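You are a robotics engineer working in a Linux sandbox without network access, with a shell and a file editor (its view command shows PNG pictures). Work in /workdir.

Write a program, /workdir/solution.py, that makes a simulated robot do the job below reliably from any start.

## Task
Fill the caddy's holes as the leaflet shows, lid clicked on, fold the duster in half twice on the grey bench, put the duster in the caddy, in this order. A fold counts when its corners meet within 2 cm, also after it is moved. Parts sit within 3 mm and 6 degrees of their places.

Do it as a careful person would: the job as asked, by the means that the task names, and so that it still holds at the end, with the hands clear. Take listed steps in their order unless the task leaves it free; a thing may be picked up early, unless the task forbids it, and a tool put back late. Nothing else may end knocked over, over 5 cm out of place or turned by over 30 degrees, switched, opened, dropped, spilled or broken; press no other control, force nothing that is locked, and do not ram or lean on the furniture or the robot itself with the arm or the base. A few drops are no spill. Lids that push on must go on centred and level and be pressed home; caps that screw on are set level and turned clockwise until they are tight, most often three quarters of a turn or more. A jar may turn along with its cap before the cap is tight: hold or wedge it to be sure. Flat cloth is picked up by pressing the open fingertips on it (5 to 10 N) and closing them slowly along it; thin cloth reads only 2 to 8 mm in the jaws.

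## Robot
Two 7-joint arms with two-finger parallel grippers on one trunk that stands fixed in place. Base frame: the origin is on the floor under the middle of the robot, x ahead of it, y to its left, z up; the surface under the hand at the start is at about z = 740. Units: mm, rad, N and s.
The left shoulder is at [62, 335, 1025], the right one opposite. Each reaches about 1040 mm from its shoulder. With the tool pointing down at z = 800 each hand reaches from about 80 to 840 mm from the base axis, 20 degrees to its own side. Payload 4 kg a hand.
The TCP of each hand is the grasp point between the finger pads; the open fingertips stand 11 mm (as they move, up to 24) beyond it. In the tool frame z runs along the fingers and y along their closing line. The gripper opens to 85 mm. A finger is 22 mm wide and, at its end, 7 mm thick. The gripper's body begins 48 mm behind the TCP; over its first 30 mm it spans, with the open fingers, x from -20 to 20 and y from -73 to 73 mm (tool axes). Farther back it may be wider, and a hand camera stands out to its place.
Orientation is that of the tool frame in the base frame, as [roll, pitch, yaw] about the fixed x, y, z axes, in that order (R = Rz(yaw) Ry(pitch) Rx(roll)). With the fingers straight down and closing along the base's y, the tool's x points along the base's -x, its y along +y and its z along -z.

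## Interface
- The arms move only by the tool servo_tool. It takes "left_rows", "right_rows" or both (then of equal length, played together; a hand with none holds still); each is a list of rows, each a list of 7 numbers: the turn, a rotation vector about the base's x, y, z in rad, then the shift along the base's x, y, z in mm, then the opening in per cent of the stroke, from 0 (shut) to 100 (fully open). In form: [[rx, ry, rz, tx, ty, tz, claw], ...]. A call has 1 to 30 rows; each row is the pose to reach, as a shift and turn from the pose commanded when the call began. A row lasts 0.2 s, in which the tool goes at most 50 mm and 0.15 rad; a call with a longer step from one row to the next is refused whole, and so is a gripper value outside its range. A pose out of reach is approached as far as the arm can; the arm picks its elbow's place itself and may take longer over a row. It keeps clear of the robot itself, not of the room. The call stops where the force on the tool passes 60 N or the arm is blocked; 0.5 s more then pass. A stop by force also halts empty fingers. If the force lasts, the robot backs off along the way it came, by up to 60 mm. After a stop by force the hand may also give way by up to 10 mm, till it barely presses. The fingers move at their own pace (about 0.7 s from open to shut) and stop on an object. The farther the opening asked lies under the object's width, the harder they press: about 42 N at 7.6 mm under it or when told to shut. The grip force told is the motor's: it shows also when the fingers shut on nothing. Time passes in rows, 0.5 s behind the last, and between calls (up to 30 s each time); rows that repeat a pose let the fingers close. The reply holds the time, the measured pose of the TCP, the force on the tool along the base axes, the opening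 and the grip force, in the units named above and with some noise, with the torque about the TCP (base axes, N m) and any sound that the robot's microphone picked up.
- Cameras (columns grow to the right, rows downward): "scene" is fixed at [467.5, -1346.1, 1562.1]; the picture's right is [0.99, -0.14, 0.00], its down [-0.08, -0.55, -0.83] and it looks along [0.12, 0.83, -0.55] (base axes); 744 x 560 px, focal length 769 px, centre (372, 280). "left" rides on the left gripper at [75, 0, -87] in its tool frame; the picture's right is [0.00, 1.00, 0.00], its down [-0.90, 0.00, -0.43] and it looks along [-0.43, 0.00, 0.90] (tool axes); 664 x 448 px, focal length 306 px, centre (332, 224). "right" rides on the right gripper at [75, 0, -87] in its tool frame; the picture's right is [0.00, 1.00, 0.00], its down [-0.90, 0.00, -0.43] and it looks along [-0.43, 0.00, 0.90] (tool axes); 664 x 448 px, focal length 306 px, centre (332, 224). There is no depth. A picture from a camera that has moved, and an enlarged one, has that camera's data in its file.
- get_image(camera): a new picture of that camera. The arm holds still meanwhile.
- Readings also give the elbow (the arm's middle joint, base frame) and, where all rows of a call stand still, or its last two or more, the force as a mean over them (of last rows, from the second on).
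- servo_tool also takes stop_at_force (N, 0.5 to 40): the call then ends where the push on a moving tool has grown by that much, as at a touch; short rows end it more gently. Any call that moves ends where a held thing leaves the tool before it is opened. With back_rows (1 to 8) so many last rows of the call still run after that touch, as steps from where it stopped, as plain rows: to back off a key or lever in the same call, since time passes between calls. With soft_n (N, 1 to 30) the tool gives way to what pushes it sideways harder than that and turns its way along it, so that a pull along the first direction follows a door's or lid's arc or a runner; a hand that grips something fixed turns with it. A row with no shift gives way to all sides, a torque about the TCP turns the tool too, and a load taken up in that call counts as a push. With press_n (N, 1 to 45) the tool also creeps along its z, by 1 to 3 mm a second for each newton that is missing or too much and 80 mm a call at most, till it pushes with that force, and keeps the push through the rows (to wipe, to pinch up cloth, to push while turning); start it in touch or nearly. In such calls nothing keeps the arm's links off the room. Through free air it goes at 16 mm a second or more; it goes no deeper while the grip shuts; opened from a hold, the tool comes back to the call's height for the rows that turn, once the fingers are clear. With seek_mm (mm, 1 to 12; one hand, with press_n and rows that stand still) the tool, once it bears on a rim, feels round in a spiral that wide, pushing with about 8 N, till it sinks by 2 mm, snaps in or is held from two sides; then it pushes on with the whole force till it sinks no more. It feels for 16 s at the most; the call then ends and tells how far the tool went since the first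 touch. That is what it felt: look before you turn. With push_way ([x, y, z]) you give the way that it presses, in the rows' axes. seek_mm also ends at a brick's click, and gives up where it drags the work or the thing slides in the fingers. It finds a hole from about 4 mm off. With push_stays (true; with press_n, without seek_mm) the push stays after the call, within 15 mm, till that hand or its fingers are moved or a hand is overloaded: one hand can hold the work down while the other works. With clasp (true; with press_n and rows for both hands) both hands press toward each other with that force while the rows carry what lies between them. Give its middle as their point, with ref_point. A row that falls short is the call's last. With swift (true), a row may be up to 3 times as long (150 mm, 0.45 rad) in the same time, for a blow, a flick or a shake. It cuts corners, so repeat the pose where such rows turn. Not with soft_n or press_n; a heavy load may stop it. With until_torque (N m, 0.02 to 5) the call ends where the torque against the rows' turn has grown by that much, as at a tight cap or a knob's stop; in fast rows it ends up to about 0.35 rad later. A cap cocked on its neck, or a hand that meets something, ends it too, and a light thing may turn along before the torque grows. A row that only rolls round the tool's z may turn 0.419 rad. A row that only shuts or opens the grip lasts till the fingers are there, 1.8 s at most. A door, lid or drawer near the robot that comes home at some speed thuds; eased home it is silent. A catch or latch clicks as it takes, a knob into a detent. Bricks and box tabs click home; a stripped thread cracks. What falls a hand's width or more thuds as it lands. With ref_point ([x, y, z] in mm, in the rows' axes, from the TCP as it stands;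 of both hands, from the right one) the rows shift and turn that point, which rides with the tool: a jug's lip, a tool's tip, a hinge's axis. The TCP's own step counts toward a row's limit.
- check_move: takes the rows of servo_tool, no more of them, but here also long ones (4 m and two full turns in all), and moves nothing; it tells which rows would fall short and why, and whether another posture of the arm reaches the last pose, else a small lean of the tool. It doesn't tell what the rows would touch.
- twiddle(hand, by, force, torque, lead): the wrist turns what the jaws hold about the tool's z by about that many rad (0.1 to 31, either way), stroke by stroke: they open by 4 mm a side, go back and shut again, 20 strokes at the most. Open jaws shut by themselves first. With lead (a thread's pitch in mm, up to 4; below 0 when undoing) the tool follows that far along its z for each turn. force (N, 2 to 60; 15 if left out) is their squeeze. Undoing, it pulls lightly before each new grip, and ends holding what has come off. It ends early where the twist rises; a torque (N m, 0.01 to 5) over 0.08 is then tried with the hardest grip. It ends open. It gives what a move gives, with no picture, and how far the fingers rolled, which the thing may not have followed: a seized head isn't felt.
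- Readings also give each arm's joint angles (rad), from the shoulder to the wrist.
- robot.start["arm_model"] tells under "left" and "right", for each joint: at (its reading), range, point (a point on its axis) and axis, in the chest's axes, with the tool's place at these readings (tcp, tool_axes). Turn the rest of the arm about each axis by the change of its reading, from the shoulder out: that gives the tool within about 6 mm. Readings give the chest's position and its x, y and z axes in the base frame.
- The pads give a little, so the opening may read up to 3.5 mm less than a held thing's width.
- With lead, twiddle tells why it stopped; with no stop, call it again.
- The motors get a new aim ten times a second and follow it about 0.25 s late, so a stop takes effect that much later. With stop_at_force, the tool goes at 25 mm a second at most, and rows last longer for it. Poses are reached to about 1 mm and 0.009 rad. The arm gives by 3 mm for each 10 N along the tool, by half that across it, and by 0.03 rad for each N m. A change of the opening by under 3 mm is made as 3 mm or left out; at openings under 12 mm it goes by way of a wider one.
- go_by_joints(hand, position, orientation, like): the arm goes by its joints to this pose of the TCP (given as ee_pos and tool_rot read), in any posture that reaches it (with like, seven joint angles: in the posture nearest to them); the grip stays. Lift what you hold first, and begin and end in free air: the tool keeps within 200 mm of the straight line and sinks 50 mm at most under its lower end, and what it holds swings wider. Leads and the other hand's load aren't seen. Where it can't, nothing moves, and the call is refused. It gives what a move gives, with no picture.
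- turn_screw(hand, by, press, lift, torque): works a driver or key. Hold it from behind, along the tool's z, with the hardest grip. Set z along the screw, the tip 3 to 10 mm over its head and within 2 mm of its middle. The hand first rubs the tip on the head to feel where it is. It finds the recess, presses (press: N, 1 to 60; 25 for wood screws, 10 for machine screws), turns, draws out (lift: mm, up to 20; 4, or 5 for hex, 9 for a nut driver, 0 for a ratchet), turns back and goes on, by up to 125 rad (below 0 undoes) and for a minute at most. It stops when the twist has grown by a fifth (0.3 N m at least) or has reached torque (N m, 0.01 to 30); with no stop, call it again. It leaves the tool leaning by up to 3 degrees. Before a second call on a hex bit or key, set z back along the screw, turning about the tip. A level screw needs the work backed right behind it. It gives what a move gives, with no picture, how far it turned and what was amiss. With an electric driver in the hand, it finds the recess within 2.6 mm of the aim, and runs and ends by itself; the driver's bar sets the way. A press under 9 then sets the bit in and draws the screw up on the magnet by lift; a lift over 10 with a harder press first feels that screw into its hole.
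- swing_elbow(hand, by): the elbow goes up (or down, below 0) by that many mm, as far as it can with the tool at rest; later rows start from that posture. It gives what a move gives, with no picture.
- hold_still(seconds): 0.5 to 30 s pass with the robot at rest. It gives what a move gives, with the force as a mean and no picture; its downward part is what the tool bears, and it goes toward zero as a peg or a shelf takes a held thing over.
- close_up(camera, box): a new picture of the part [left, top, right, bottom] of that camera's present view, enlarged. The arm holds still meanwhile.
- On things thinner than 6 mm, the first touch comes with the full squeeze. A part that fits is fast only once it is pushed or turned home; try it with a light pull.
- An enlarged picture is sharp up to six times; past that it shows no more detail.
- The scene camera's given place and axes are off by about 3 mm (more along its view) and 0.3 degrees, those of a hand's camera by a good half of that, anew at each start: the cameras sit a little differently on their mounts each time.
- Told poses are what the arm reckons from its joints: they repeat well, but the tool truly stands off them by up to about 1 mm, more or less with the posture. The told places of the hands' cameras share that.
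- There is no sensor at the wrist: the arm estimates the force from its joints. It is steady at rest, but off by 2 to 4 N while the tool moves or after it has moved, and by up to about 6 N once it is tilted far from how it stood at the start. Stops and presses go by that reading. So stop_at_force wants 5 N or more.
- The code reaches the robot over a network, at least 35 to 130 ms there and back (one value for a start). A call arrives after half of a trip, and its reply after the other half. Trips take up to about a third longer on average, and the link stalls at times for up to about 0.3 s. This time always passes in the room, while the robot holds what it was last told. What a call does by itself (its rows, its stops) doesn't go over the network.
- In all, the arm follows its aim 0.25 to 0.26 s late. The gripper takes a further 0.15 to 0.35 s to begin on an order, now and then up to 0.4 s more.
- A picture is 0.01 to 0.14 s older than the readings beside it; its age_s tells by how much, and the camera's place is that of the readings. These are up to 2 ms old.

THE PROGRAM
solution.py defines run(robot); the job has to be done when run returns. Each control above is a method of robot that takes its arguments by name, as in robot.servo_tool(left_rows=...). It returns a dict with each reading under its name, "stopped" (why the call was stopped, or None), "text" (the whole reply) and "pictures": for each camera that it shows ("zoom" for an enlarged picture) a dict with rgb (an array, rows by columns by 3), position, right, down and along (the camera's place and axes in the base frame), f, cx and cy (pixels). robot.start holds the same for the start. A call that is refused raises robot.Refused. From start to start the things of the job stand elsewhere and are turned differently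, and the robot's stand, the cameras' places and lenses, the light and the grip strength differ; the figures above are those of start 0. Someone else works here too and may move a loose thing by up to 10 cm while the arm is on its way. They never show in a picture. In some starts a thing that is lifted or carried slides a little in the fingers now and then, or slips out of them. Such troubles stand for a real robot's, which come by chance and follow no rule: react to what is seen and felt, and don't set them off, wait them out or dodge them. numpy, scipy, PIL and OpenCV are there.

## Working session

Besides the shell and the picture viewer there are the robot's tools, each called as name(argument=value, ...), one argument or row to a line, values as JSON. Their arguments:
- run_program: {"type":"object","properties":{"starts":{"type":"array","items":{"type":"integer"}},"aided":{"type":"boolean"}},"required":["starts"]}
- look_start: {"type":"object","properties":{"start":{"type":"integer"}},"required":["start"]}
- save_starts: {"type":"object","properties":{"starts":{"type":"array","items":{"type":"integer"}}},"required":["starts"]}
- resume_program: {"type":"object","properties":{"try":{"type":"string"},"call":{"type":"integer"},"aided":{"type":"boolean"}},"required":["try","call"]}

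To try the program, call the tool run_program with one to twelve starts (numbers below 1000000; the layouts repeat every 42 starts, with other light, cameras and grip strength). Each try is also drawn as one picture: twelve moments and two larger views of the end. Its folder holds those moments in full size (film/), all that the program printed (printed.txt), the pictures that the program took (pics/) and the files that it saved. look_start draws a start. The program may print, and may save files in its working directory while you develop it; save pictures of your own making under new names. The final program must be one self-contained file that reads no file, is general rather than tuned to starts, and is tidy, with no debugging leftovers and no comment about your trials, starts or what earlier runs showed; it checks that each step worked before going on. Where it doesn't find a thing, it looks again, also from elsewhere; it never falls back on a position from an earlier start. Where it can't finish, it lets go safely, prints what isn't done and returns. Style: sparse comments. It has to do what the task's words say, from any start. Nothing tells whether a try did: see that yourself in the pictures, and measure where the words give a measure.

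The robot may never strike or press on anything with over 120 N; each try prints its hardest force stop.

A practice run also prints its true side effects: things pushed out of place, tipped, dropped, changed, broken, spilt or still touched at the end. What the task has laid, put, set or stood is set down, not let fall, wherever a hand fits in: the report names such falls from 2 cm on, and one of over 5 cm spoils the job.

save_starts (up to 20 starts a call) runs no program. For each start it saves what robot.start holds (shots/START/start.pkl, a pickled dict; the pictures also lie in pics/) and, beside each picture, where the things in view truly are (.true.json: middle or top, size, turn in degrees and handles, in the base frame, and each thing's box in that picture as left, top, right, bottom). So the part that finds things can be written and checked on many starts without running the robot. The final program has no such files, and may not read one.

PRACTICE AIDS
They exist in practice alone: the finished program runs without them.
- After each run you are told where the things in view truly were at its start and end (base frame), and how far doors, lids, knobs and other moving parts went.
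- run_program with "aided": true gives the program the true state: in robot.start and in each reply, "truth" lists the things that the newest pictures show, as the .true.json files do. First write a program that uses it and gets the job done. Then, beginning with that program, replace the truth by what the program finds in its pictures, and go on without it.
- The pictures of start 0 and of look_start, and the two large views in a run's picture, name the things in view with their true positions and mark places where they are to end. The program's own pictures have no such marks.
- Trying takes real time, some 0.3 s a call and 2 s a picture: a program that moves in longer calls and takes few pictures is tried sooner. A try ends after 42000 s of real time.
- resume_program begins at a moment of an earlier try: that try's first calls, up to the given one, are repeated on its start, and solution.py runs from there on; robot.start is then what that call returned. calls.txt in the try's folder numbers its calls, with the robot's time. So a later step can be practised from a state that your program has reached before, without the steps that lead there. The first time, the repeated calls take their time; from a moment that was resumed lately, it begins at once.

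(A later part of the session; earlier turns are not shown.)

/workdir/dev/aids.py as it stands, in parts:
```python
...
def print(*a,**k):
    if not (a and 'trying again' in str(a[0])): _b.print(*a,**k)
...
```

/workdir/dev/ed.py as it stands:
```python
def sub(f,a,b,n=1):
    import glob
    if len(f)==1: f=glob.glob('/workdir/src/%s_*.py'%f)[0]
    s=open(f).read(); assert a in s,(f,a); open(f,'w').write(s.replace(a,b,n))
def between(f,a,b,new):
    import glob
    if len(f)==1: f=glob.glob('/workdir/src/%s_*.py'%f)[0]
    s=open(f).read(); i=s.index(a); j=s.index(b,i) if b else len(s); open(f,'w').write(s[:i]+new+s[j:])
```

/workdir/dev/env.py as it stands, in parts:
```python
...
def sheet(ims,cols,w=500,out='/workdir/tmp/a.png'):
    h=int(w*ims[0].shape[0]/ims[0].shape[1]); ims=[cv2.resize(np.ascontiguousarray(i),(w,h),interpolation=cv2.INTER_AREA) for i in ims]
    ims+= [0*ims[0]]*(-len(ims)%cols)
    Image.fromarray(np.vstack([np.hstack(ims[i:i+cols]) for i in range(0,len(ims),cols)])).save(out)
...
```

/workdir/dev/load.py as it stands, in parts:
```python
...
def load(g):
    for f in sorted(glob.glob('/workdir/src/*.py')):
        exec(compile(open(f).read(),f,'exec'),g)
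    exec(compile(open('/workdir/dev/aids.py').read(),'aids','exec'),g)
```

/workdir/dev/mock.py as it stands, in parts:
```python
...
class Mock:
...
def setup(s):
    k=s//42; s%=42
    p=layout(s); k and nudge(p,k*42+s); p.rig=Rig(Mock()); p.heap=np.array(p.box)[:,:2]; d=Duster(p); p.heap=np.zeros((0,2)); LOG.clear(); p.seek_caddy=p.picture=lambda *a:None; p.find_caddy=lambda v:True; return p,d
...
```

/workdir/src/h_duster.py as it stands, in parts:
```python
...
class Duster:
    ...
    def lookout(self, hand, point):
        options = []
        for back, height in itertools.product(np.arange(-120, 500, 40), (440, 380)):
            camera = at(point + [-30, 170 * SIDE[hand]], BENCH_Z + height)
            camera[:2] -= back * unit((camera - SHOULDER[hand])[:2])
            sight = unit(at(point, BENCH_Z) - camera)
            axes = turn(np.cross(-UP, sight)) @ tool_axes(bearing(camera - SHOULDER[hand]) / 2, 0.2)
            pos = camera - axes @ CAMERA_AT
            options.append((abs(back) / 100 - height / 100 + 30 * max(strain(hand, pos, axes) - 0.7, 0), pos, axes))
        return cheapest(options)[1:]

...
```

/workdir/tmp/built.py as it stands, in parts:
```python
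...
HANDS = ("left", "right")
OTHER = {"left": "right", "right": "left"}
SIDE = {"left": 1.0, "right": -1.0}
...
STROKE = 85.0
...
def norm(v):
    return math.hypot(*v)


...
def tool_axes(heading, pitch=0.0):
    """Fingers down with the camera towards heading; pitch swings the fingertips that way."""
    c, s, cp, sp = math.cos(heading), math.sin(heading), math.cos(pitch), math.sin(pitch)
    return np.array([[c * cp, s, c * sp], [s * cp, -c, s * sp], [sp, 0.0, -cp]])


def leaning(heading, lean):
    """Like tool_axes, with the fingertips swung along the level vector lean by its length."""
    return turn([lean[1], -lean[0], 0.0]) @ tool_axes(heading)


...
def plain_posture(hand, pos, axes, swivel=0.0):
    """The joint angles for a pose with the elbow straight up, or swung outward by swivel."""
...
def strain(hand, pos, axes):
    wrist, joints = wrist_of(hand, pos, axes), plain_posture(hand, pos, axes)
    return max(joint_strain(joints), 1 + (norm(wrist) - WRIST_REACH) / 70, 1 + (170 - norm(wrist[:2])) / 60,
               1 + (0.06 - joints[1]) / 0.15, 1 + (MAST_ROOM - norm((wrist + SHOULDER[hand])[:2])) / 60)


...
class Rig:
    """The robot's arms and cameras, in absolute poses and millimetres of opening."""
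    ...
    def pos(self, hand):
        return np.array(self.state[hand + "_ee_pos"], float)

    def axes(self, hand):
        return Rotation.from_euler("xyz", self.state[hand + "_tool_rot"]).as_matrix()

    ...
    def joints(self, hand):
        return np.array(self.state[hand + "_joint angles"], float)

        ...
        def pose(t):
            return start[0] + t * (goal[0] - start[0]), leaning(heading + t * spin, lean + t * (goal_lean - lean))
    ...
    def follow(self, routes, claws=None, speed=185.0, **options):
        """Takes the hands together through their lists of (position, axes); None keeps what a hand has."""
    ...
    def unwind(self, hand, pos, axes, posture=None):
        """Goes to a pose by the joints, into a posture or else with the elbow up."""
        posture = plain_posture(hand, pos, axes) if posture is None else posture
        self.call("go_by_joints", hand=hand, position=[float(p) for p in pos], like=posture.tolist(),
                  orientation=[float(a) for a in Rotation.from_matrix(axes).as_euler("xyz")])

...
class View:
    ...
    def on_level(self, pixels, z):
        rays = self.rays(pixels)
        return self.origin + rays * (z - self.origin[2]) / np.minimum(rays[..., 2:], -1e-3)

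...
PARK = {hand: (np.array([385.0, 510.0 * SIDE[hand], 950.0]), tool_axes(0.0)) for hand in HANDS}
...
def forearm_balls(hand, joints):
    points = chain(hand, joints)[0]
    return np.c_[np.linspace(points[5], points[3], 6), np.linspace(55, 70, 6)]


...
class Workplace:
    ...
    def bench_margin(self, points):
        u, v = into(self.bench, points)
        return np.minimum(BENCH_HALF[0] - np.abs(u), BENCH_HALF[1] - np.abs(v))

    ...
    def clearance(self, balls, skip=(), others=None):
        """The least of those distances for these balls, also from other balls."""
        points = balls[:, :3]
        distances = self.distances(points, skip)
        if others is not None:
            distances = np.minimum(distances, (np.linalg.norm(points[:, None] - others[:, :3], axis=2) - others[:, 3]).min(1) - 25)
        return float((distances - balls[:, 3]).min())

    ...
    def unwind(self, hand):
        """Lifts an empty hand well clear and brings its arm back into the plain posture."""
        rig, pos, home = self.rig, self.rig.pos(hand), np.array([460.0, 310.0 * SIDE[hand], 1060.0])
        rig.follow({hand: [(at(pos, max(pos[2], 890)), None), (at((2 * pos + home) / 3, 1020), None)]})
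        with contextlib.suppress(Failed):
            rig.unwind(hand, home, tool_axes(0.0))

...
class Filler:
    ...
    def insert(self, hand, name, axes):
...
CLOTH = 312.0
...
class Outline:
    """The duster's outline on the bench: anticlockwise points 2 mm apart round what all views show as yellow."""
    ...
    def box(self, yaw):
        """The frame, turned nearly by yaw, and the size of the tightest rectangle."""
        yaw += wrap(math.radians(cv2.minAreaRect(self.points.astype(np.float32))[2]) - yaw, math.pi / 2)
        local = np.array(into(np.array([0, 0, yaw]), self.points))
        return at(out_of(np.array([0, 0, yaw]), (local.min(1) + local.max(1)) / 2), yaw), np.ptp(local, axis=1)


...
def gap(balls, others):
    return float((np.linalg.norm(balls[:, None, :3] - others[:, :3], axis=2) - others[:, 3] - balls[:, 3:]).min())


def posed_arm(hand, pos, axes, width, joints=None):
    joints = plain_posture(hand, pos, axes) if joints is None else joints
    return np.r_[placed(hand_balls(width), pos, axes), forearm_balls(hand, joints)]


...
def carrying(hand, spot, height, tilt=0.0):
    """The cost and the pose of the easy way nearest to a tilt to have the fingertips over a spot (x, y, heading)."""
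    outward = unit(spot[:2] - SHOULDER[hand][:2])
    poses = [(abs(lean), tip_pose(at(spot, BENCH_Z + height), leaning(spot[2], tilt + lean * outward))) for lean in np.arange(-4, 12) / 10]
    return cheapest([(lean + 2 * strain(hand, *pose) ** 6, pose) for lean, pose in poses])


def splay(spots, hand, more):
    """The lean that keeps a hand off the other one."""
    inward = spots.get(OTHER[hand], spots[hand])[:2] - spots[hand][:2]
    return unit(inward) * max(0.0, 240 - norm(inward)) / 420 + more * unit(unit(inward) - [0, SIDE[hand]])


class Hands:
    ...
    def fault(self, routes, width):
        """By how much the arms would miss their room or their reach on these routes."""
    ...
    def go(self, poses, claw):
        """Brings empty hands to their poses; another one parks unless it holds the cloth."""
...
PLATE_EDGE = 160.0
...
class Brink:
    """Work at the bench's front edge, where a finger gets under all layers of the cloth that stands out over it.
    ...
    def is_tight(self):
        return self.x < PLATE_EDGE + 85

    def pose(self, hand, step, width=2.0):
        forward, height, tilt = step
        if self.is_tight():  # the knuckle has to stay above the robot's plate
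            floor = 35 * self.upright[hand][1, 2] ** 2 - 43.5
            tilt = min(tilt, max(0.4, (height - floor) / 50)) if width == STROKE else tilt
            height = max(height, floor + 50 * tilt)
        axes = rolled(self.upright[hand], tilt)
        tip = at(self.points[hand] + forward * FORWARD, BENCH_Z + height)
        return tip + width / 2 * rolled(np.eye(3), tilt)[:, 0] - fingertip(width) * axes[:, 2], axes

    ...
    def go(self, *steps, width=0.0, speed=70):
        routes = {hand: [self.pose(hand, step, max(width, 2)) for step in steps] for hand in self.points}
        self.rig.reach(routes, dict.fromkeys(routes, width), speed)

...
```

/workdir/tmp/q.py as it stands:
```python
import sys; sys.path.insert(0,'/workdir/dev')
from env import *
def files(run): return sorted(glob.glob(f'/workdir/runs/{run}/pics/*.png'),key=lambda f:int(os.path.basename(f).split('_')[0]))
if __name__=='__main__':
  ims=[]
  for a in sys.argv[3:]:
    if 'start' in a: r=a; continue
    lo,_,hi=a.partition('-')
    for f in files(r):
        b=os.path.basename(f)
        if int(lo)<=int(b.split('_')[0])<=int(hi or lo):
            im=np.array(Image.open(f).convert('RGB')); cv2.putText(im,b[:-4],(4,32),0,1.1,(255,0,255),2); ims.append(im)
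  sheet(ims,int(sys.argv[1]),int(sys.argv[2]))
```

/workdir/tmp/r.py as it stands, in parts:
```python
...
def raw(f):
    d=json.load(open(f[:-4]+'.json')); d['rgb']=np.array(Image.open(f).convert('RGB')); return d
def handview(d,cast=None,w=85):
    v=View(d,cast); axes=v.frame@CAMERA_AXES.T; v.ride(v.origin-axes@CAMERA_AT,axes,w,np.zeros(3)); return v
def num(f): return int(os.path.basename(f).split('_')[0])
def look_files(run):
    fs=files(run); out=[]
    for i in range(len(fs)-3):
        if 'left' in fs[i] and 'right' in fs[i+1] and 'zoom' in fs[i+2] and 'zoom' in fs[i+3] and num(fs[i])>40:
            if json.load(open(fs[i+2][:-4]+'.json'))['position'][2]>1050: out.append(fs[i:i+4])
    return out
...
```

```bash
cd /workdir && cat tmp/stub_full.py dev/load.py; cat > solution.py <<'E'
exec(open('/workdir/dev/load.py').read())
def run(robot):
    rig=Rig(robot); b=Brink.__new__(Brink); b.rig=rig; b.x=215.5; hand='right'
    print([np.round(j['point'],0).tolist() for j in robot.start['arm_model']['right']['joints']][:2] if 'joints' in robot.start['arm_model']['right'] else str(robot.start['arm_model']['right'])[:300])
    rig.follow({'left':[PARK['left']]})
    for y,x,sw in ((100,187,0.3),(92,187,0.3),(100,183,0.3),(120,185,0.3),(140,185,0.3),(100,185,0.5),(100,185,0.1)):
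        b.upright={hand:leaning(-SIDE[hand]*math.pi/2,(0,0))}; b.points={hand:np.array([b.x-26,y])}
        high=b.pose(hand,(30,150,0.5),STROKE)
        try: rig.unwind(hand,*high,plain_posture(hand,*high,sw))
        except Failed as e: print(y,sw,str(e.__cause__)[:200]); continue
        f,low=26*math.sin(.5),-26*math.cos(.5); out=[]
        for k,step in enumerate(((-15,35,.5),(f-22,25,.5),(f-14,low-8,.5),(f-2,low-16,.5))):
            if k==1: b.points[hand][0]=x
            p=b.pose(hand,step,85); r=rig.follow({hand:[p]},{hand:85},70); j=rig.joints(hand)
            out.append('%.0f m%.0f %s'%(norm(rig.pos(hand)-p[0]),np.linalg.norm(forearm_balls(hand,j)[:,:2],axis=1).min(),(r['stopped'] or '')[:150]))
            if k==1: out.append(str(np.round(j,2).tolist()))
        print(y,x,sw,' | '.join(out))
        rig.follow({hand:[b.pose(hand,(-10,35,.5),85),high]})
E
```

```text
import os; os.environ['OPENBLAS_NUM_THREADS']='1'
import sys; sys.path.insert(0,'/workdir/dev')
import load; load.load(globals())
_run=run
def run(robot):
    try:
        if robot.start['clock']<1: return _run(robot)
        place=restore(robot)
        d=Duster(place); d.__dict__.update(place.extra or {})
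        d.put_away()
    except Enough: pass
import glob
G={'__name__':'sol'}
def load(g):
    for f in sorted(glob.glob('/workdir/src/*.py')):
        exec(compile(open(f).read(),f,'exec'),g)
    exec(compile(open('/workdir/dev/aids.py').read(),'aids','exec'),g)
```

run_program(
  starts=[513],
  aided=true,
)

```text
start 513: the program crashed; ended at 0 s after 0 calls; force stops 0; side effects: none; picture: runs/107_start513/film.png
truly, at the start (base frame, mm): wooden caddy middle [483.0, -251.0, 757.0], turned -87.0 degrees; blue polish can middle [348.0, 57.0, 761.0], turned -163.0 degrees; white lime stick middle [497.0, -37.0, 768.0], turned 73.0 degrees; red rouge bar middle [359.0, 214.0, 771.0], turned 29.0 degrees; dabbing brush middle [322.0, 408.0, 781.0], turned 83.0 degrees; can lid middle [352.0, 298.0, 745.0], turned -135.0 degrees; duster middle [532.0, 301.0, 761.0], its own corners [[612.0, 407.0, 741.0], [559.0, 329.0, 741.0], [394.0, 231.0, 741.0], [544.0, 284.0, 760.0]], 23% lying open; grey bench top [575.0, -30.0, 740.0], turned -90.0 degrees; caddy top [525.0, -249.0, 746.0], turned -87.0 degrees; leaflet middle [817.0, -118.0, 873.0], turned -91.0 degrees
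truly, at the end (base frame, mm): wooden caddy middle [483.0, -251.0, 757.0], turned -87.0 degrees; blue polish can middle [348.0, 57.0, 761.0], turned -163.0 degrees; white lime stick middle [497.0, -37.0, 768.0], turned 73.0 degrees; red rouge bar middle [359.0, 214.0, 771.0], turned 29.0 degrees; dabbing brush middle [322.0, 408.0, 781.0], turned 83.0 degrees; can lid middle [352.0, 298.0, 745.0], turned -135.0 degrees; duster middle [532.0, 301.0, 761.0], its own corners [[612.0, 407.0, 741.0], [559.0, 329.0, 741.0], [394.0, 231.0, 741.0], [544.0, 284.0, 760.0]], 23% lying open; grey bench top [575.0, -30.0, 740.0], turned -90.0 degrees; caddy top [525.0, -249.0, 746.0], turned -87.0 degrees; leaflet middle [817.0, -118.0, 873.0], turned -91.0 degrees
Traceback (most recent call last):
  File "solution.py", line 3, in run
    rig=Rig(robot); b=Brink.__new__(Brink); b.rig=rig; b.x=215.5; hand='right'
        ^^^
NameError: name 'Rig' is not defined
```

```bash
cd /workdir && (head -3 tmp/stub_full.py; tail -n +2 solution.py) > tmp/stub_probe.py && cp tmp/stub_probe.py solution.py
```

```text
(no output)
```

run_program(
  starts=[513],
  aided=true,
)

```text
start 513: the program ran to its end; ended at 77 s after 43 calls; force stops 0; side effects: none; picture: runs/108_start513/film.png
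truly, at the start (base frame, mm): wooden caddy middle [483.0, -251.0, 757.0], turned -87.0 degrees; blue polish can middle [348.0, 57.0, 761.0], turned -163.0 degrees; white lime stick middle [497.0, -37.0, 768.0], turned 73.0 degrees; red rouge bar middle [359.0, 214.0, 771.0], turned 29.0 degrees; dabbing brush middle [322.0, 408.0, 781.0], turned 83.0 degrees; can lid middle [352.0, 298.0, 745.0], turned -135.0 degrees; duster middle [532.0, 301.0, 761.0], its own corners [[612.0, 407.0, 741.0], [559.0, 329.0, 741.0], [394.0, 231.0, 741.0], [544.0, 284.0, 760.0]], 23% lying open; grey bench top [575.0, -30.0, 740.0], turned -90.0 degrees; caddy top [525.0, -249.0, 746.0], turned -87.0 degrees; leaflet middle [817.0, -118.0, 873.0], turned -91.0 degrees
truly, at the end (base frame, mm): wooden caddy middle [483.0, -251.0, 757.0], turned -87.0 degrees; blue polish can middle [348.0, 57.0, 761.0], turned -163.0 degrees; white lime stick middle [497.0, -37.0, 768.0], turned 73.0 degrees; red rouge bar middle [359.0, 214.0, 771.0], turned 29.0 degrees; dabbing brush middle [322.0, 408.0, 781.0], turned 83.0 degrees; can lid middle [352.0, 298.0, 745.0], turned -135.0 degrees; duster middle [532.0, 301.0, 761.0], its own corners [[612.0, 407.0, 741.0], [559.0, 329.0, 741.0], [394.0, 231.0, 741.0], [544.0, 284.0, 760.0]], 23% lying open; grey bench top [575.0, -30.0, 740.0], turned -90.0 degrees; caddy top [525.0, -249.0, 746.0], turned -87.0 degrees
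{'at': [-0.04835, 0.58346, -0.71384, 1.37672, 0.37926, 1.3186, 2.46632], 'range': [[-3.05433, 3.05433], [-2.19911, 2.19911], [-3.05433, 3.05433], [0.03491, 2.53073], [-3.05433, 3.05433], [-2.04204, 2.04204], [-3.05433, 3.05433]], 'point': [[60.0, -330.0, -128.4], [59.7, -335.4, 0.0], [175.2, -347.3,
100 187 0.3 1 m101  | 1 m106  | [1.27, 0.78, -0.43, 1.9, 1.12, 0.92, -0.92] | 17 m129  | 1 m148 
92 187 0.3 1 m101  | 1 m104  | [1.26, 0.77, -0.44, 1.93, 1.13, 0.92, -0.94] | 16 m124  | 1 m145 
100 183 0.3 1 m103  | 1 m100  | [1.29, 0.78, -0.43, 1.91, 1.12, 0.92, -0.94] | 28 m118  | 1 m151 
120 185 0.3 1 m109  | 0 m109  | [1.3, 0.8, -0.41, 1.83, 1.08, 0.95, -0.87] | 25 m126  | 0 m153 
140 185 0.3 0 m113  | 1 m115  | [1.31, 0.82, -0.41, 1.77, 1.06, 0.96, -0.83] | 25 m132  | 1 m160 
100 185 0.5 0 m118  | 0 m119  | [1.09, 0.88, -0.75, 1.9, 1.27, 1.14, -1.02] | 25 m133  | 1 m155 
100 185 0.1 1 m73  | 0 m74  | [1.49, 0.73, -0.12, 1.91, 0.93, 0.75, -0.78] | 25 m92  | 1 m116
```

```bash
cd /workdir && (head -3 tmp/stub_full.py; cat <<'E'
def run(robot):
    rig=Rig(robot); b=Brink.__new__(Brink); b.rig=rig; b.x=215.5
    for hand,y,slant,face in (('right',100,0,-1),('left',0,0.3,-1),('right',-120,-0.18,-1),('left',150,0.3,-1)):
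        rig.follow({OTHER[hand]:[PARK[OTHER[hand]]]})
        b.upright={hand:leaning(face*SIDE[hand]*math.pi/2,(0,slant))}; b.points={hand:np.array([190.,y])}
        high=b.pose(hand,(30,150,0.5),STROKE); rig.unwind(hand,*high,plain_posture(hand,*high,0.4))
        rig.follow({hand:[b.pose(hand,(0,30,.5),85)]})
        out=[]
        for h,w in ((0,85),(-10,85),(-15,85),(-19,85),(-24,85),(-19,71),(-24,71)):
            lo,hi=160.,200.
            for _ in range(5):
                x=(lo+hi)/2; p,R=b.pose(hand,(x-190,h,.5),w)
                row=[*Rotation.from_matrix(R@rig.axes(hand).T).as_rotvec(),*(p-rig.pos(hand)),w/.85]
                r=robot.check_move(**{hand+'_rows':[[float(v) for v in row]]})
                bad='short' in r['text'] and 'no row' not in r['text'].lower()
                if (h,w,hand,y)==(-24,85,'right',100): print(x,r['text'][:200].replace('\n',' '))
                lo,hi=(x,hi) if bad else (lo,x)
            out.append('h%d w%d: %.0f'%(h,w,hi))
        print(hand,y,slant,' | '.join(out))
        rig.follow({hand:[high]}); rig.unwind(hand,np.array([460.,310*SIDE[hand],1060]),tool_axes(0.))
E
) > solution.py
```

```text
(no output)
```

run_program(
  starts=[513],
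  aided=true,
)

```text
start 513: the program ran to its end; ended at 67 s after 160 calls; force stops 0; side effects: none; picture: runs/109_start513/film.png
truly, at the start (base frame, mm): wooden caddy middle [483.0, -251.0, 757.0], turned -87.0 degrees; blue polish can middle [348.0, 57.0, 761.0], turned -163.0 degrees; white lime stick middle [497.0, -37.0, 768.0], turned 73.0 degrees; red rouge bar middle [359.0, 214.0, 771.0], turned 29.0 degrees; dabbing brush middle [322.0, 408.0, 781.0], turned 83.0 degrees; can lid middle [352.0, 298.0, 745.0], turned -135.0 degrees; duster middle [532.0, 301.0, 761.0], its own corners [[612.0, 407.0, 741.0], [559.0, 329.0, 741.0], [394.0, 231.0, 741.0], [544.0, 284.0, 760.0]], 23% lying open; grey bench top [575.0, -30.0, 740.0], turned -90.0 degrees; caddy top [525.0, -249.0, 746.0], turned -87.0 degrees; leaflet middle [817.0, -118.0, 873.0], turned -91.0 degrees
truly, at the end (base frame, mm): wooden caddy middle [483.0, -251.0, 757.0], turned -87.0 degrees; blue polish can middle [348.0, 57.0, 761.0], turned -163.0 degrees; white lime stick middle [497.0, -37.0, 768.0], turned 73.0 degrees; red rouge bar middle [359.0, 214.0, 771.0], turned 29.0 degrees; can lid middle [352.0, 298.0, 745.0], turned -135.0 degrees; duster middle [532.0, 301.0, 761.0], its own corners [[612.0, 407.0, 741.0], [559.0, 329.0, 741.0], [394.0, 231.0, 741.0], [544.0, 284.0, 760.0]], 23% lying open; grey bench top [575.0, -30.0, 740.0], turned -90.0 degrees
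180.0 right hand would fall short: row 1 (row 1: the arm would meet the robot's body; short by 17.0 mm and 0.035 rad; no clear posture reaches the last pose from here; it does with the tool turned by [0.0, 
190.0 every row is in reach
185.0 right hand would fall short: row 1 (row 1: the arm would meet the robot's body; short by 9.0 mm and 0.017 rad; no clear posture reaches the last pose from here; it does with the tool turned by [0.0, 0
187.5 right hand would fall short: row 1 (row 1: the arm would meet the robot's body; short by 5.0 mm and 0.0 rad; no clear posture reaches the last pose from here; it does with the tool turned by [0.0, 0.2
188.75 every row is in reach
right 100 0 h0 w85: 175 | h-10 w85: 184 | h-15 w85: 186 | h-19 w85: 190 | h-24 w85: 189 | h-19 w71: 196 | h-24 w71: 196
left 0 0.3 h0 w85: 178 | h-10 w85: 184 | h-15 w85: 188 | h-19 w85: 188 | h-24 w85: 188 | h-19 w71: 195 | h-24 w71: 195
right -120 -0.18 h0 w85: 176 | h-10 w85: 184 | h-15 w85: 186 | h-19 w85: 189 | h-24 w85: 188 | h-19 w71: 196 | h-24 w71: 196
left 150 0.3 h0 w85: 178 | h-10 w85: 184 | h-15 w85: 188 | h-19 w85: 188 | h-24 w85: 188 | h-19 w71: 195 | h-24 w71: 195
```

```bash
cd /workdir && grep -h "\] corner " runs/09*/notes.txt runs/10[0-5]*/notes.txt | tr -d '[]' | awk '{printf "%d:%.0f ", $4, $4-$5}'; echo; cat tmp/r.py; uniq -c runs/106_start505/printed.txt; python3 tmp/r.py 9 200 106_start505 0-1900
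```

```text
316:23 315:26 315:23 363:26 264:23 265:25 265:24 315:20 316:24 314:27 316:25 414:26 215:25 264:24 265:25 316:19 315:24 316:23 464:22 314:25 215:23 315:21 266:23 463:25 316:23 414:25 315:24 314:27 413:28 414:24 462:25 366:24 263:23 413:27 463:22 215:23 364:26 364:19 264:25 462:28 
# rectified overviews of the looks of an unaided run:  r.py cols w RUN [first-last look]
import sys; sys.path.insert(0,'/workdir/tmp')
from q import *
import env; env.note=lambda *a:None
def raw(f):
    d=json.load(open(f[:-4]+'.json')); d['rgb']=np.array(Image.open(f).convert('RGB')); return d
def handview(d,cast=None,w=85):
    v=View(d,cast); axes=v.frame@CAMERA_AXES.T; v.ride(v.origin-axes@CAMERA_AT,axes,w,np.zeros(3)); return v
def num(f): return int(os.path.basename(f).split('_')[0])
def look_files(run):
    fs=files(run); out=[]
    for i in range(len(fs)-3):
        if 'left' in fs[i] and 'right' in fs[i+1] and 'zoom' in fs[i+2] and 'zoom' in fs[i+3] and num(fs[i])>40:
            if json.load(open(fs[i+2][:-4]+'.json'))['position'][2]>1050: out.append(fs[i:i+4])
    return out
def rect(fs,r=230,n=460):
    V=[handview(raw(f)) for f in fs[2:]]
    c=V[0].on_level(V[0].size/2,742)
    s=np.linspace(r,-r,n); P=at(c,742)+np.dstack([*np.meshgrid(s,s,indexing='ij'),np.zeros((n,n))])
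    im=cv2.remap(V[0].rgb,V[0].project(P).astype(np.float32),None,cv2.INTER_CUBIC)
    try: a=Outline(V,c[:2]).area/CLOTH**2
    except Failed: a=0
    cv2.putText(im,'%d %.2f'%(num(fs[0]),a),(4,34),0,1.2,(255,0,255),2); return im
if __name__=='__main__':
    ims=[]
    for a in sys.argv[3:]:
        if 'start' in a: L=look_files(a); print(a,len(L),[num(f[0]) for f in L]); continue
        lo,_,hi=a.partition('-'); ims+=[rect(f) for f in L[int(lo):int(hi or lo)+1]]
    sheet(ims,int(sys.argv[1]),int(sys.argv[2]))
      1 the duster's edge did not come into the jaws; trying again
      1 the duster is not in the jaws; trying again
      1 the robot refused go_by_joints; trying again
106_start505 43 [152, 290, 317, 343, 372, 386, 400, 424, 457, 488, 526, 559, 631, 660, 686, 786, 867, 931, 997, 1065, 1090, 1117, 1144, 1169, 1182, 1195, 1221, 1263, 1303, 1341, 1421, 1457, 1473, 1575, 1602, 1671, 1698, 1722, 1747, 1778, 1796, 1832, 1864]
```

View /workdir/tmp/a.png

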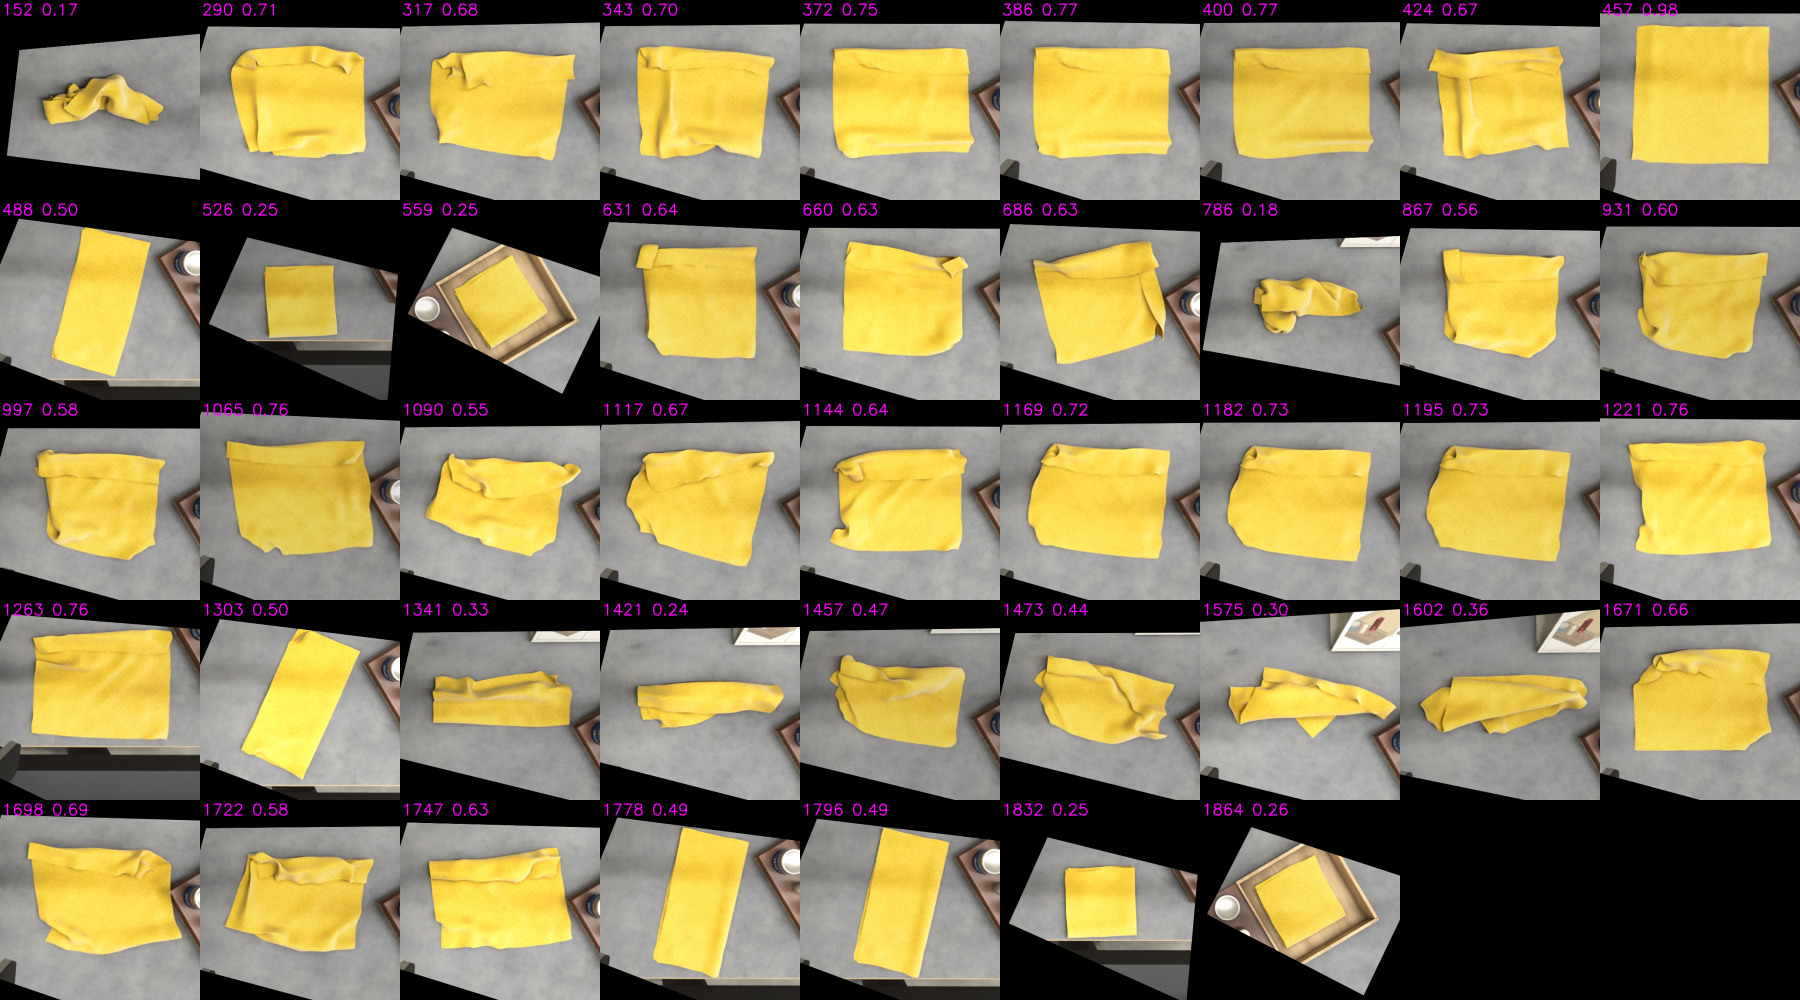

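```bash
cd /workdir && cat tmp/q.py; ls runs/106_start505/pics | grep -E "^(55[9]|56[0-9]|57[0-2])_.*png" | tr '\n' ' '; cat > tmp/u2.py <<'E'
# neatness checks of unaided runs: u2.py RUN...
import sys; sys.path.insert(0,'/workdir/tmp')
from r import *
ims=[]
for run in sys.argv[1:]:
    L=look_files(run); F=files(run); out=[]
    for k,fs in enumerate(L):
        V=[handview(raw(f)) for f in fs[2:]]; c=V[0].on_level(V[0].size/2,742)
        try: o=Outline(V,c[:2])
        except Failed: continue
        fr,size=o.box(0.0); a=o.area/CLOTH**2; fill=o.area/size.prod()
        if fill>0.88 and (abs(size.min()-160)<25):
            nxt=num(L[k+1][0]) if k+1<len(L) else 99999
            Z=[f for f in F if num(fs[3])<num(f)<min(nxt,num(fs[3])+16) and 'zoom' in f and 900<json.load(open(f[:-4]+'.json'))['position'][2]<1000]
            out.append('%d:[%d %d %.2f z%d]'%(num(fs[0]),*size,fill,len(Z)))
            for f in Z:
                im=raw(f)['rgb'].copy(); cv2.putText(im,'%s %d'%(run[-3:],num(f)),(4,34),0,1.2,(255,0,255),2); ims.append(im)
        else: out.append('%.2f'%a)
    print(run,' '.join(out))
sheet(ims[:30],5,340)
E
python3 tmp/u2.py 106_start505
```

```text
import sys; sys.path.insert(0,'/workdir/dev')
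from env import *
def files(run): return sorted(glob.glob(f'/workdir/runs/{run}/pics/*.png'),key=lambda f:int(os.path.basename(f).split('_')[0]))
if __name__=='__main__':
  ims=[]
  for a in sys.argv[3:]:
    if 'start' in a: r=a; continue
    lo,_,hi=a.partition('-')
    for f in files(r):
        b=os.path.basename(f)
        if int(lo)<=int(b.split('_')[0])<=int(hi or lo):
            im=np.array(Image.open(f).convert('RGB')); cv2.putText(im,b[:-4],(4,32),0,1.1,(255,0,255),2); ims.append(im)
  sheet(ims,int(sys.argv[1]),int(sys.argv[2]))
559_left.png 560_right.png 561_zoom.png 562_zoom.png 565_right.png 566_zoom.png 568_right.png 569_zoom.png 106_start505 0.17 0.71 0.68 0.70 0.75 0.77 0.77 0.67 0.98 488:[314 159 0.97 z2] 526:[159 161 0.96 z1] 559:[158 161 0.96 z2] 0.64 0.63 0.63 0.18 0.56 0.60 0.58 0.76 0.55 0.67 0.64 0.72 0.73 0.73 0.76 0.76 1303:[322 156 0.96 z3] 0.33 0.24 0.47 0.44 0.30 0.36 0.66 0.69 0.58 0.63 1778:[318 156 0.96 z2] 1796:[318 156 0.96 z2] 1832:[157 160 0.98 z1] 1864:[160 160 0.97 z1]
```

View /workdir/tmp/a.png

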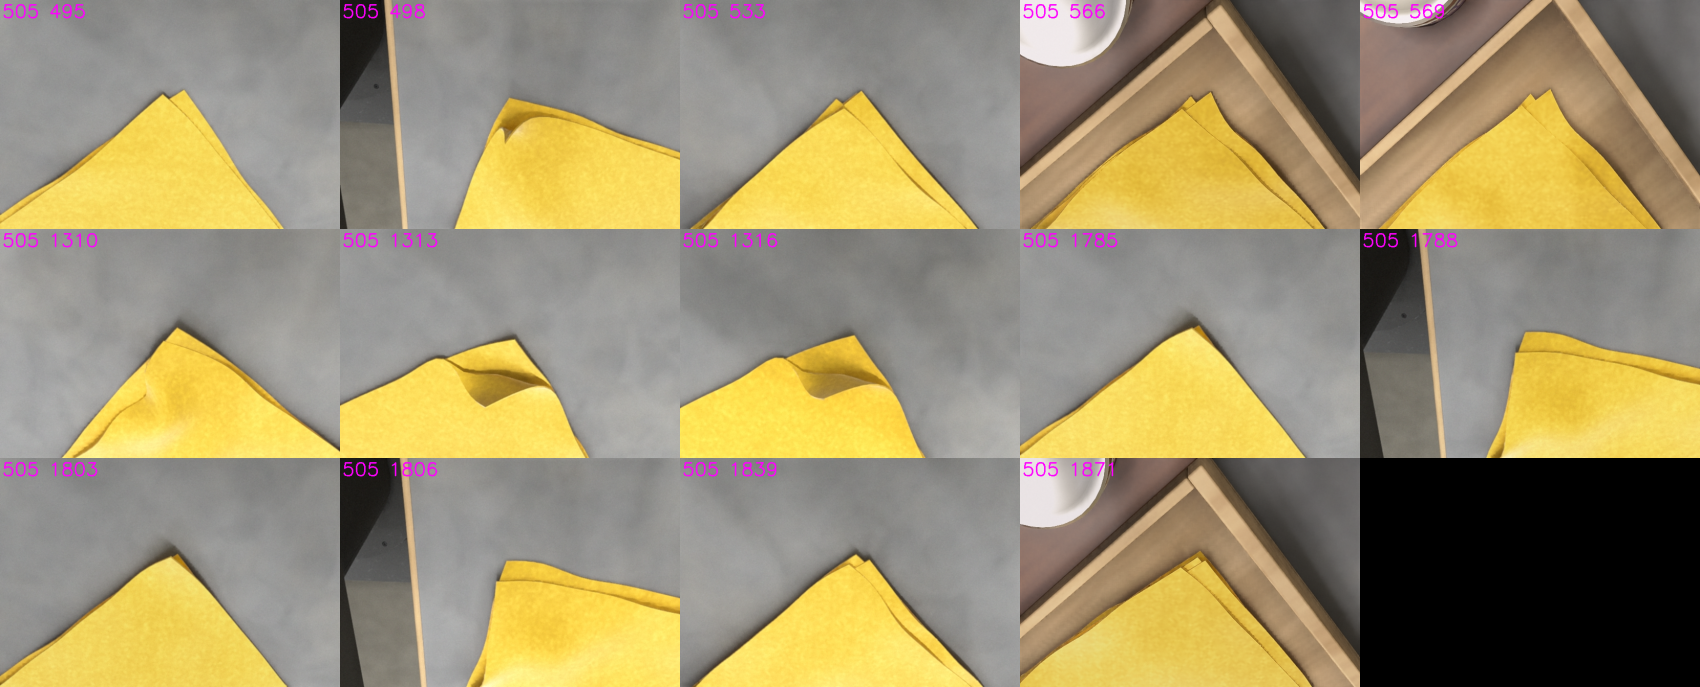

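```bash
cd /workdir && python3 - <<'E'
import sys; sys.path.insert(0,'dev')
from ed import *
sub('g','''        if self.is_tight():  # the knuckle has to stay above the robot's plate''','''        if self.is_tight():  # the nearer finger has to stay clear of the robot's plate''')
sub('g','''            height = max(height, floor + 50 * tilt)
''','''            height = max(height, floor + 50 * tilt)
            nearest = PLATE_EDGE + np.interp(height, (-19, -10, 0, 25), (31, 25.5, 19, -40)) + (STROKE - width) / 2
            forward = max(forward, nearest - self.points[hand][0])
''')
E
cat > tmp/m4.py <<'E'
import sys; sys.path.insert(0,'/workdir/dev')
from mock import *
np.set_printoptions(precision=2,suppress=True,linewidth=200)
p,d=setup(9)
for head in (1,-1):
  for span in (260,200):
    for x,h in ((263,305),(230,330),(230,290),(200,290),(180,330),(180,290),(180,140),(160,280)):
        spots={hand:np.array([x,SIDE[hand]*span/2,head*SIDE[hand]*math.pi/2]) for hand in HANDS}
        c,pose=carrying('left',spots['left'],h,splay(spots,'left',0)); print(head,span,x,h,'%.2f'%strain('left',*pose),plain_posture('left',*pose),'gap %.0f'%gap(*[posed_arm(k,*carrying(k,spots[k],h,splay(spots,k,0))[1],2) for k in HANDS]))
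E
python3 tmp/m4.py; grep -h -B1 -A3 hanging runs/105_start465/notes.txt | grep -c FAULT; awk '$1>=969 && $1<=973' runs/105_start465/trace.txt | cut -c1-420
```

```text
1 260 263 305 0.69 [ 0.78  0.11  0.    1.69  0.    1.55 -2.35] gap 55
1 260 230 330 0.77 [ 0.87  0.12  0.    1.61 -0.    1.71 -2.44] gap -3
1 260 230 290 0.77 [ 0.87  0.14  0.    1.72 -0.    1.58 -2.44] gap -3
1 260 200 290 0.90 [ 0.96  0.1   0.    1.77 -0.    1.58 -2.53] gap -14
1 260 180 330 1.00 [ 1.03  0.13  0.    1.63 -0.    1.78 -2.6 ] gap -75
1 260 180 290 1.00 [ 1.03  0.07  0.    1.79 -0.    1.57 -2.6 ] gap -22
1 260 180 140 1.00 [ 1.03  0.12  0.    2.27 -0.    0.85 -2.6 ] gap 91
1 260 160 280 1.11 [ 1.11  0.06  0.    1.84  0.    1.54 -2.68] gap -29
1 200 263 305 0.66 [ 0.79  0.18  0.    1.6  -0.05  1.59 -2.36] gap 2
1 200 230 330 0.79 [ 0.88  0.12  0.    1.6  -0.04  1.65 -2.45] gap -9
1 200 230 290 0.78 [ 0.88  0.14  0.    1.71 -0.04  1.53 -2.45] gap -9
1 200 200 290 0.91 [ 0.98  0.09  0.    1.75 -0.04  1.51 -2.54] gap -19
1 200 180 330 1.03 [ 1.05  0.13  0.    1.61 -0.03  1.72 -2.62] gap -83
1 200 180 290 1.02 [ 1.05  0.07  0.    1.78 -0.03  1.51 -2.61] gap -25
1 200 180 140 0.94 [ 1.03  0.12  0.    2.27 -0.06  0.77 -2.56] gap 70
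1 200 160 280 1.12 [ 1.12  0.05  0.    1.83 -0.03  1.47 -2.69] gap -31
-1 260 263 305 0.17 [ 0.78  0.19  0.    1.62 -0.    1.64  0.79] gap 7
-1 260 230 330 0.59 [ 0.87  0.12  0.    1.61 -0.    1.71  0.7 ] gap -3
-1 260 230 290 0.45 [ 0.87  0.14  0.    1.72 -0.    1.58  0.7 ] gap -3
-1 260 200 290 0.20 [0.96 0.18 0.   1.71 0.   1.66 0.61] gap -66
-1 260 180 330 0.53 [ 1.03  0.13  0.    1.63 -0.    1.78  0.54] gap -75
-1 260 180 290 0.37 [ 1.03  0.15  0.    1.74 -0.    1.65  0.54] gap -75
-1 260 180 140 0.58 [ 1.03  0.12  0.    2.27 -0.    0.85  0.54] gap 34
-1 260 160 280 0.46 [1.11 0.14 0.   1.79 0.   1.61 0.46] gap -85
-1 200 263 305 0.19 [ 0.79  0.18  0.    1.6  -0.05  1.59  0.78] gap -36
-1 200 230 330 0.10 [ 0.89  0.2   0.    1.53 -0.04  1.74  0.68] gap -61
-1 200 230 290 0.49 [ 0.88  0.14  0.    1.71 -0.04  1.53  0.7 ] gap -40
-1 200 200 290 0.24 [ 0.98  0.17  0.    1.69 -0.04  1.6   0.59] gap -74
-1 200 180 330 0.56 [ 1.05  0.13  0.    1.61 -0.03  1.72  0.52] gap -83
-1 200 180 290 0.41 [ 1.05  0.15  0.    1.72 -0.03  1.6   0.52] gap -83
-1 200 180 140 0.14 [ 1.04  0.19  0.    2.18 -0.05  0.89  0.56] gap -25
-1 200 160 280 0.51 [ 1.13  0.13  0.    1.77 -0.03  1.56  0.45] gap -91
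11
969 t1978.2 (6041s) servo_tool {'left_rows': 3, 'right_rows': 3} l [ 372.4  147.9 1099.4] hd-89 lean[-5.  3.] w1.9 F[1.1 0.3 0.6] J[ 0.3  0.2 -0.3  1.5  0.1  1.6  1. ] r [ 370.8 -108.9 1099.7] hd96 lean[-1. -0.] w13.7 F[ 1.4  1.6 -0.1] J[ 0.3  0.2 -0.3  1.5  0.1  1.5  1. ]  C[[399, -159, 845], [363, -133, 1053], [359, 174, 1056], [385, 132, 832]] 
970 t1979.4 (6045s) servo_tool {'left_rows': 3, 'right_rows': 3} l [ 371.6  151.7 1100. ] hd-89 lean[-5.  3.] w1.9 F[ 0.6 -2.7  1.1] J[ 0.3  0.2 -0.3  1.5  0.1  1.6  1. ] r [ 371.3 -111.8 1099.3] hd96 lean[-0. -0.] w13.2 F[0.6 4.8 1.3] J[ 0.3  0.2 -0.3  1.5  0.1  1.5  1. ]  C[[396, -157, 846], [363, -134, 1053], [358, 178, 1056], [385, 134, 833]] 
971 t1982.0 (6055s) servo_tool {'left_rows': 10, 'right_rows': 10} l [ 344.8  148.1 1015.3] hd-89 lean[-5.  3.] w1.9 F[0.2 1.5 0.4] J[ 0.3  0.2 -0.4  1.7  0.1  1.3  0.9] r [ 343.2 -109.4 1014.7] hd96 lean[0. 0.] w13.2 F[-1.1  0.6  2.9] J[ 0.4  0.2 -0.4  1.8  0.1  1.2  0.9]  C[[361, -161, 760], [335, -131, 969], [329, 174, 973], [366, 133, 756]] 
972 t1986.0 (6069s) servo_tool {'left_rows': 17, 'right_rows': 17} l [570.  147.9 796.3] hd-89 lean[ 0. -0.] w1.9 F[0.2 1.9 1.2] J[ 0.2  0.8 -0.2  1.5  0.2  0.8  1. ] r [ 570.4 -108.   796.2] hd96 lean[ 0. -0.] w13.2 F[0.  0.5 1.9] J[ 0.3  0.9 -0.2  1.4  0.2  0.9  1.1]  C[[383, -152, 741], [546, -131, 758], [553, 172, 756], [386, 134, 750]] 
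973 t1990.4 (6085s) servo_tool {'right_rows': 17} r [ 599.9 -107.8  877. ] hd96 lean[0. 0.] w26.4 F[ 0.6  0.8 -0.6] J[ 0.3  0.8 -0.2  1.2  0.2  1.1  1.1]  C[[385, -151, 741], [544, -126, 742], [555, 172, 754], [386, 134, 750]] 
```

```bash
cd /workdir && cat > tmp/m4.py <<'E'
import sys; sys.path.insert(0,'/workdir/dev')
from mock import *
np.set_printoptions(precision=2,suppress=True,linewidth=200)
for head in (1,-1):
  for span in (270,200):
    for x,h in ((230,330),(195,305),(185,305)):
        out=[]
        for more in (0,0.15,0.3,0.5,0.7):
            p,d=setup(9); H=d.hands; rig=p.rig
            S=lambda x:{hand:np.array([x,SIDE[hand]*span/2+20,head*SIDE[hand]*math.pi/2]) for hand in HANDS}
            for k in HANDS: rig.unwind(k,*carrying(k,S(370)[k],335,splay(S(370),k,0))[1])
            stops=[(h,S(x)),(140,S(x-10)),(70,S(x+170))]
            routes={k:[carrying(k,s[k],hh,splay(s,k,more))[1] for hh,s in stops] for k in HANDS}
            f=H.fault(routes,2); rig.follow(routes); out.append('%.0f j1 %.2f w%.1f'%(f,rig.robot.j1,rig.robot.worst))
        print(head,span,x,h,' | '.join(out))
E
python3 tmp/m4.py
```

```text
1 270 230 330 20 j1 0.09 w0.9 | 0 j1 0.06 w0.7 | 0 j1 0.01 w0.5 | 0 j1 -0.07 w0.4 | 0 j1 -0.10 w0.3
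1 270 195 305 36 j1 0.06 w1.1 | 0 j1 0.03 w0.9 | 0 j1 -0.06 w0.7 | 0 j1 -0.15 w0.4 | 55 j1 -0.59 w2.2
1 270 185 305 41 j1 0.05 w1.1 | 0 j1 0.01 w0.9 | 0 j1 -0.08 w0.8 | 0 j1 -0.17 w0.6 | 58 j1 -0.62 w2.3
1 200 230 330 41 j1 0.09 w0.9 | 0 j1 0.06 w0.8 | 0 j1 0.00 w0.6 | 0 j1 -0.07 w0.4 | 0 j1 -0.11 w0.5
1 200 195 305 55 j1 0.06 w1.0 | 0 j1 0.03 w0.9 | 0 j1 -0.06 w0.7 | 0 j1 -0.15 w0.5 | 69 j1 -0.40 w2.5
1 200 185 305 59 j1 0.05 w1.1 | 0 j1 0.01 w1.0 | 0 j1 -0.08 w0.8 | 0 j1 -0.18 w0.7 | 74 j1 -0.42 w2.5
-1 270 230 330 20 j1 0.09 w0.1 | 0 j1 0.06 w0.0 | 0 j1 0.01 w0.0 | 0 j1 -0.07 w0.5 | 0 j1 -0.10 w0.6
-1 270 195 305 67 j1 0.11 w0.0 | 0 j1 0.03 w0.0 | 0 j1 -0.06 w0.1 | 0 j1 -0.15 w0.4 | 55 j1 -0.59 w2.2
-1 270 185 305 72 j1 0.09 w0.0 | 0 j1 0.01 w0.0 | 0 j1 -0.08 w0.2 | 0 j1 -0.17 w0.5 | 58 j1 -0.62 w2.3
-1 200 230 330 47 j1 0.09 w0.0 | 35 j1 0.06 w0.0 | 0 j1 0.00 w0.0 | 0 j1 -0.07 w0.4 | 0 j1 -0.11 w0.6
-1 200 195 305 87 j1 0.11 w0.0 | 41 j1 0.03 w0.0 | 5 j1 -0.06 w0.2 | 0 j1 -0.15 w0.6 | 69 j1 -0.40 w2.5
-1 200 185 305 91 j1 0.09 w0.0 | 42 j1 0.01 w0.1 | 9 j1 -0.08 w0.4 | 0 j1 -0.18 w0.6 | 74 j1 -0.42 w2.5
```

```bash
cd /workdir && python3 - <<'E'
import sys; sys.path.insert(0,'dev')
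from ed import *
sub('h','np.arange(-120, 500, 40), (440, 380)','np.arange(-280, 500, 40), (440, 380, 320)')
E
cat > tmp/m5.py <<'E'
import sys; sys.path.insert(0,'/workdir/dev')
from mock import *
def one(s):
    p,d=setup(s); rows=[]
    for x in np.arange(d.brink.x+10,min(d.brink.x+480,880),70):
        out=[]
        for y in np.arange(-500,501,100):
            if p.bench_margin(np.array([x,y]))<0: out.append('    -    '); continue
            p.rig=d.rig=d.hands.rig=Rig(Mock())
            L={h:d.lookout(h,np.array([x,y])) for h in HANDS}
            try: d.hands.go(L,STROKE); ok=' '
            except Failed: ok='X'
            out.append('%s%.1f/%4.0f'%(ok,max(strain(h,*l) for h,l in L.items()),min(gap(*[posed_arm(h,*L[h],85) for h in HANDS]),*[p.clearance(posed_arm(h,*L[h],85)) for h in HANDS])))
        rows.append('%d %d '%(s,x)+' '.join(out))
    return '\n'.join(rows)
if __name__=='__main__':
    import multiprocessing as mp
    for r in mp.Pool(2).imap(one,[int(a) for a in sys.argv[1:]]): print(r)
E
python3 tmp/m5.py 9 2; python3 tmp/r.py 6 280 106_start513 0-17
```

```text
9 225  0.5/ 126  0.6/ 180  0.7/ 221  0.3/ 196  0.1/  28 X0.2/ -52  0.1/  28  0.3/ 196  0.7/  60  0.6/  33 X0.5/ -16
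9 295  0.5/ 108  0.3/ 197  0.7/ 268  0.6/ 205  0.7/  65  0.3/ -20  0.7/  65  0.6/ 205  0.7/  82  0.3/  35  0.5/  28
9 365  0.2/ 140  0.5/ 197  0.2/ 258  0.1/ 186  0.4/ 104  0.2/  46  0.4/ 104  0.1/ 186  0.2/ 123  0.5/  75  0.2/  21
9 435  0.3/ 173  0.7/ 174  0.0/ 221  0.1/ 190  0.2/ 130  0.0/  93  0.2/ 130  0.1/ 190  0.0/ 151  0.7/ 107  0.3/  16
9 505  0.0/ 206  0.0/ 172  0.0/ 191  0.6/ 183  0.1/ 153  0.7/ 152  0.1/ 153  0.6/ 183  0.0/ 172  0.0/ 102  0.0/  11
9 575  0.5/ 203  0.2/ 170  0.0/ 170  0.4/ 171  0.6/ 173  0.4/ 173  0.6/ 173  0.4/ 171  0.0/ 170  0.2/  99  0.5/   7
9 645  0.4/ 232  0.1/ 197  0.0/ 169  0.0/ 169  0.0/ 170  0.0/ 171  0.0/ 170  0.0/ 169  0.0/ 169  0.1/  96  0.4/   4
2 475  0.5/ 173  0.2/ 173  0.3/ 193  0.4/ 200  0.5/ 153  0.3/ 125  0.5/ 153  0.4/ 200  0.3/ 173  0.2/ 104  0.5/  13
2 545  0.3/ 204  0.0/ 171  0.2/ 171  0.0/ 181  0.4/ 173  0.1/ 152  0.4/ 173  0.0/ 181  0.2/ 171  0.0/ 100  0.3/   8
2 615  0.1/ 217  0.6/ 169  0.0/ 169  0.0/ 170  0.0/ 171  0.0/ 172  0.0/ 171  0.0/ 170  0.0/ 169  0.6/  97  0.1/   5
2 685  0.7/ 204  0.5/ 196  0.4/ 168  0.0/ 168  0.0/ 169  0.0/ 170  0.0/ 169  0.0/ 168  0.4/ 168  0.5/  95  0.7/  31
2 755  0.6/ 209  0.5/ 201  0.4/ 190  0.6/ 167  0.2/ 168  0.0/ 168  0.2/ 168  0.6/ 167  0.4/ 185  0.5/ 114  0.6/  54
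2 825  0.7/ 233  0.5/ 208  0.5/ 198  0.6/ 178  0.2/ 180  0.0/ 181  0.2/ 180  0.6/ 178  0.5/ 197  0.5/ 130  0.7/  48
106_start513 14 [158, 237, 374, 402, 416, 422, 451, 457, 463, 488, 515, 542, 573, 620]
```

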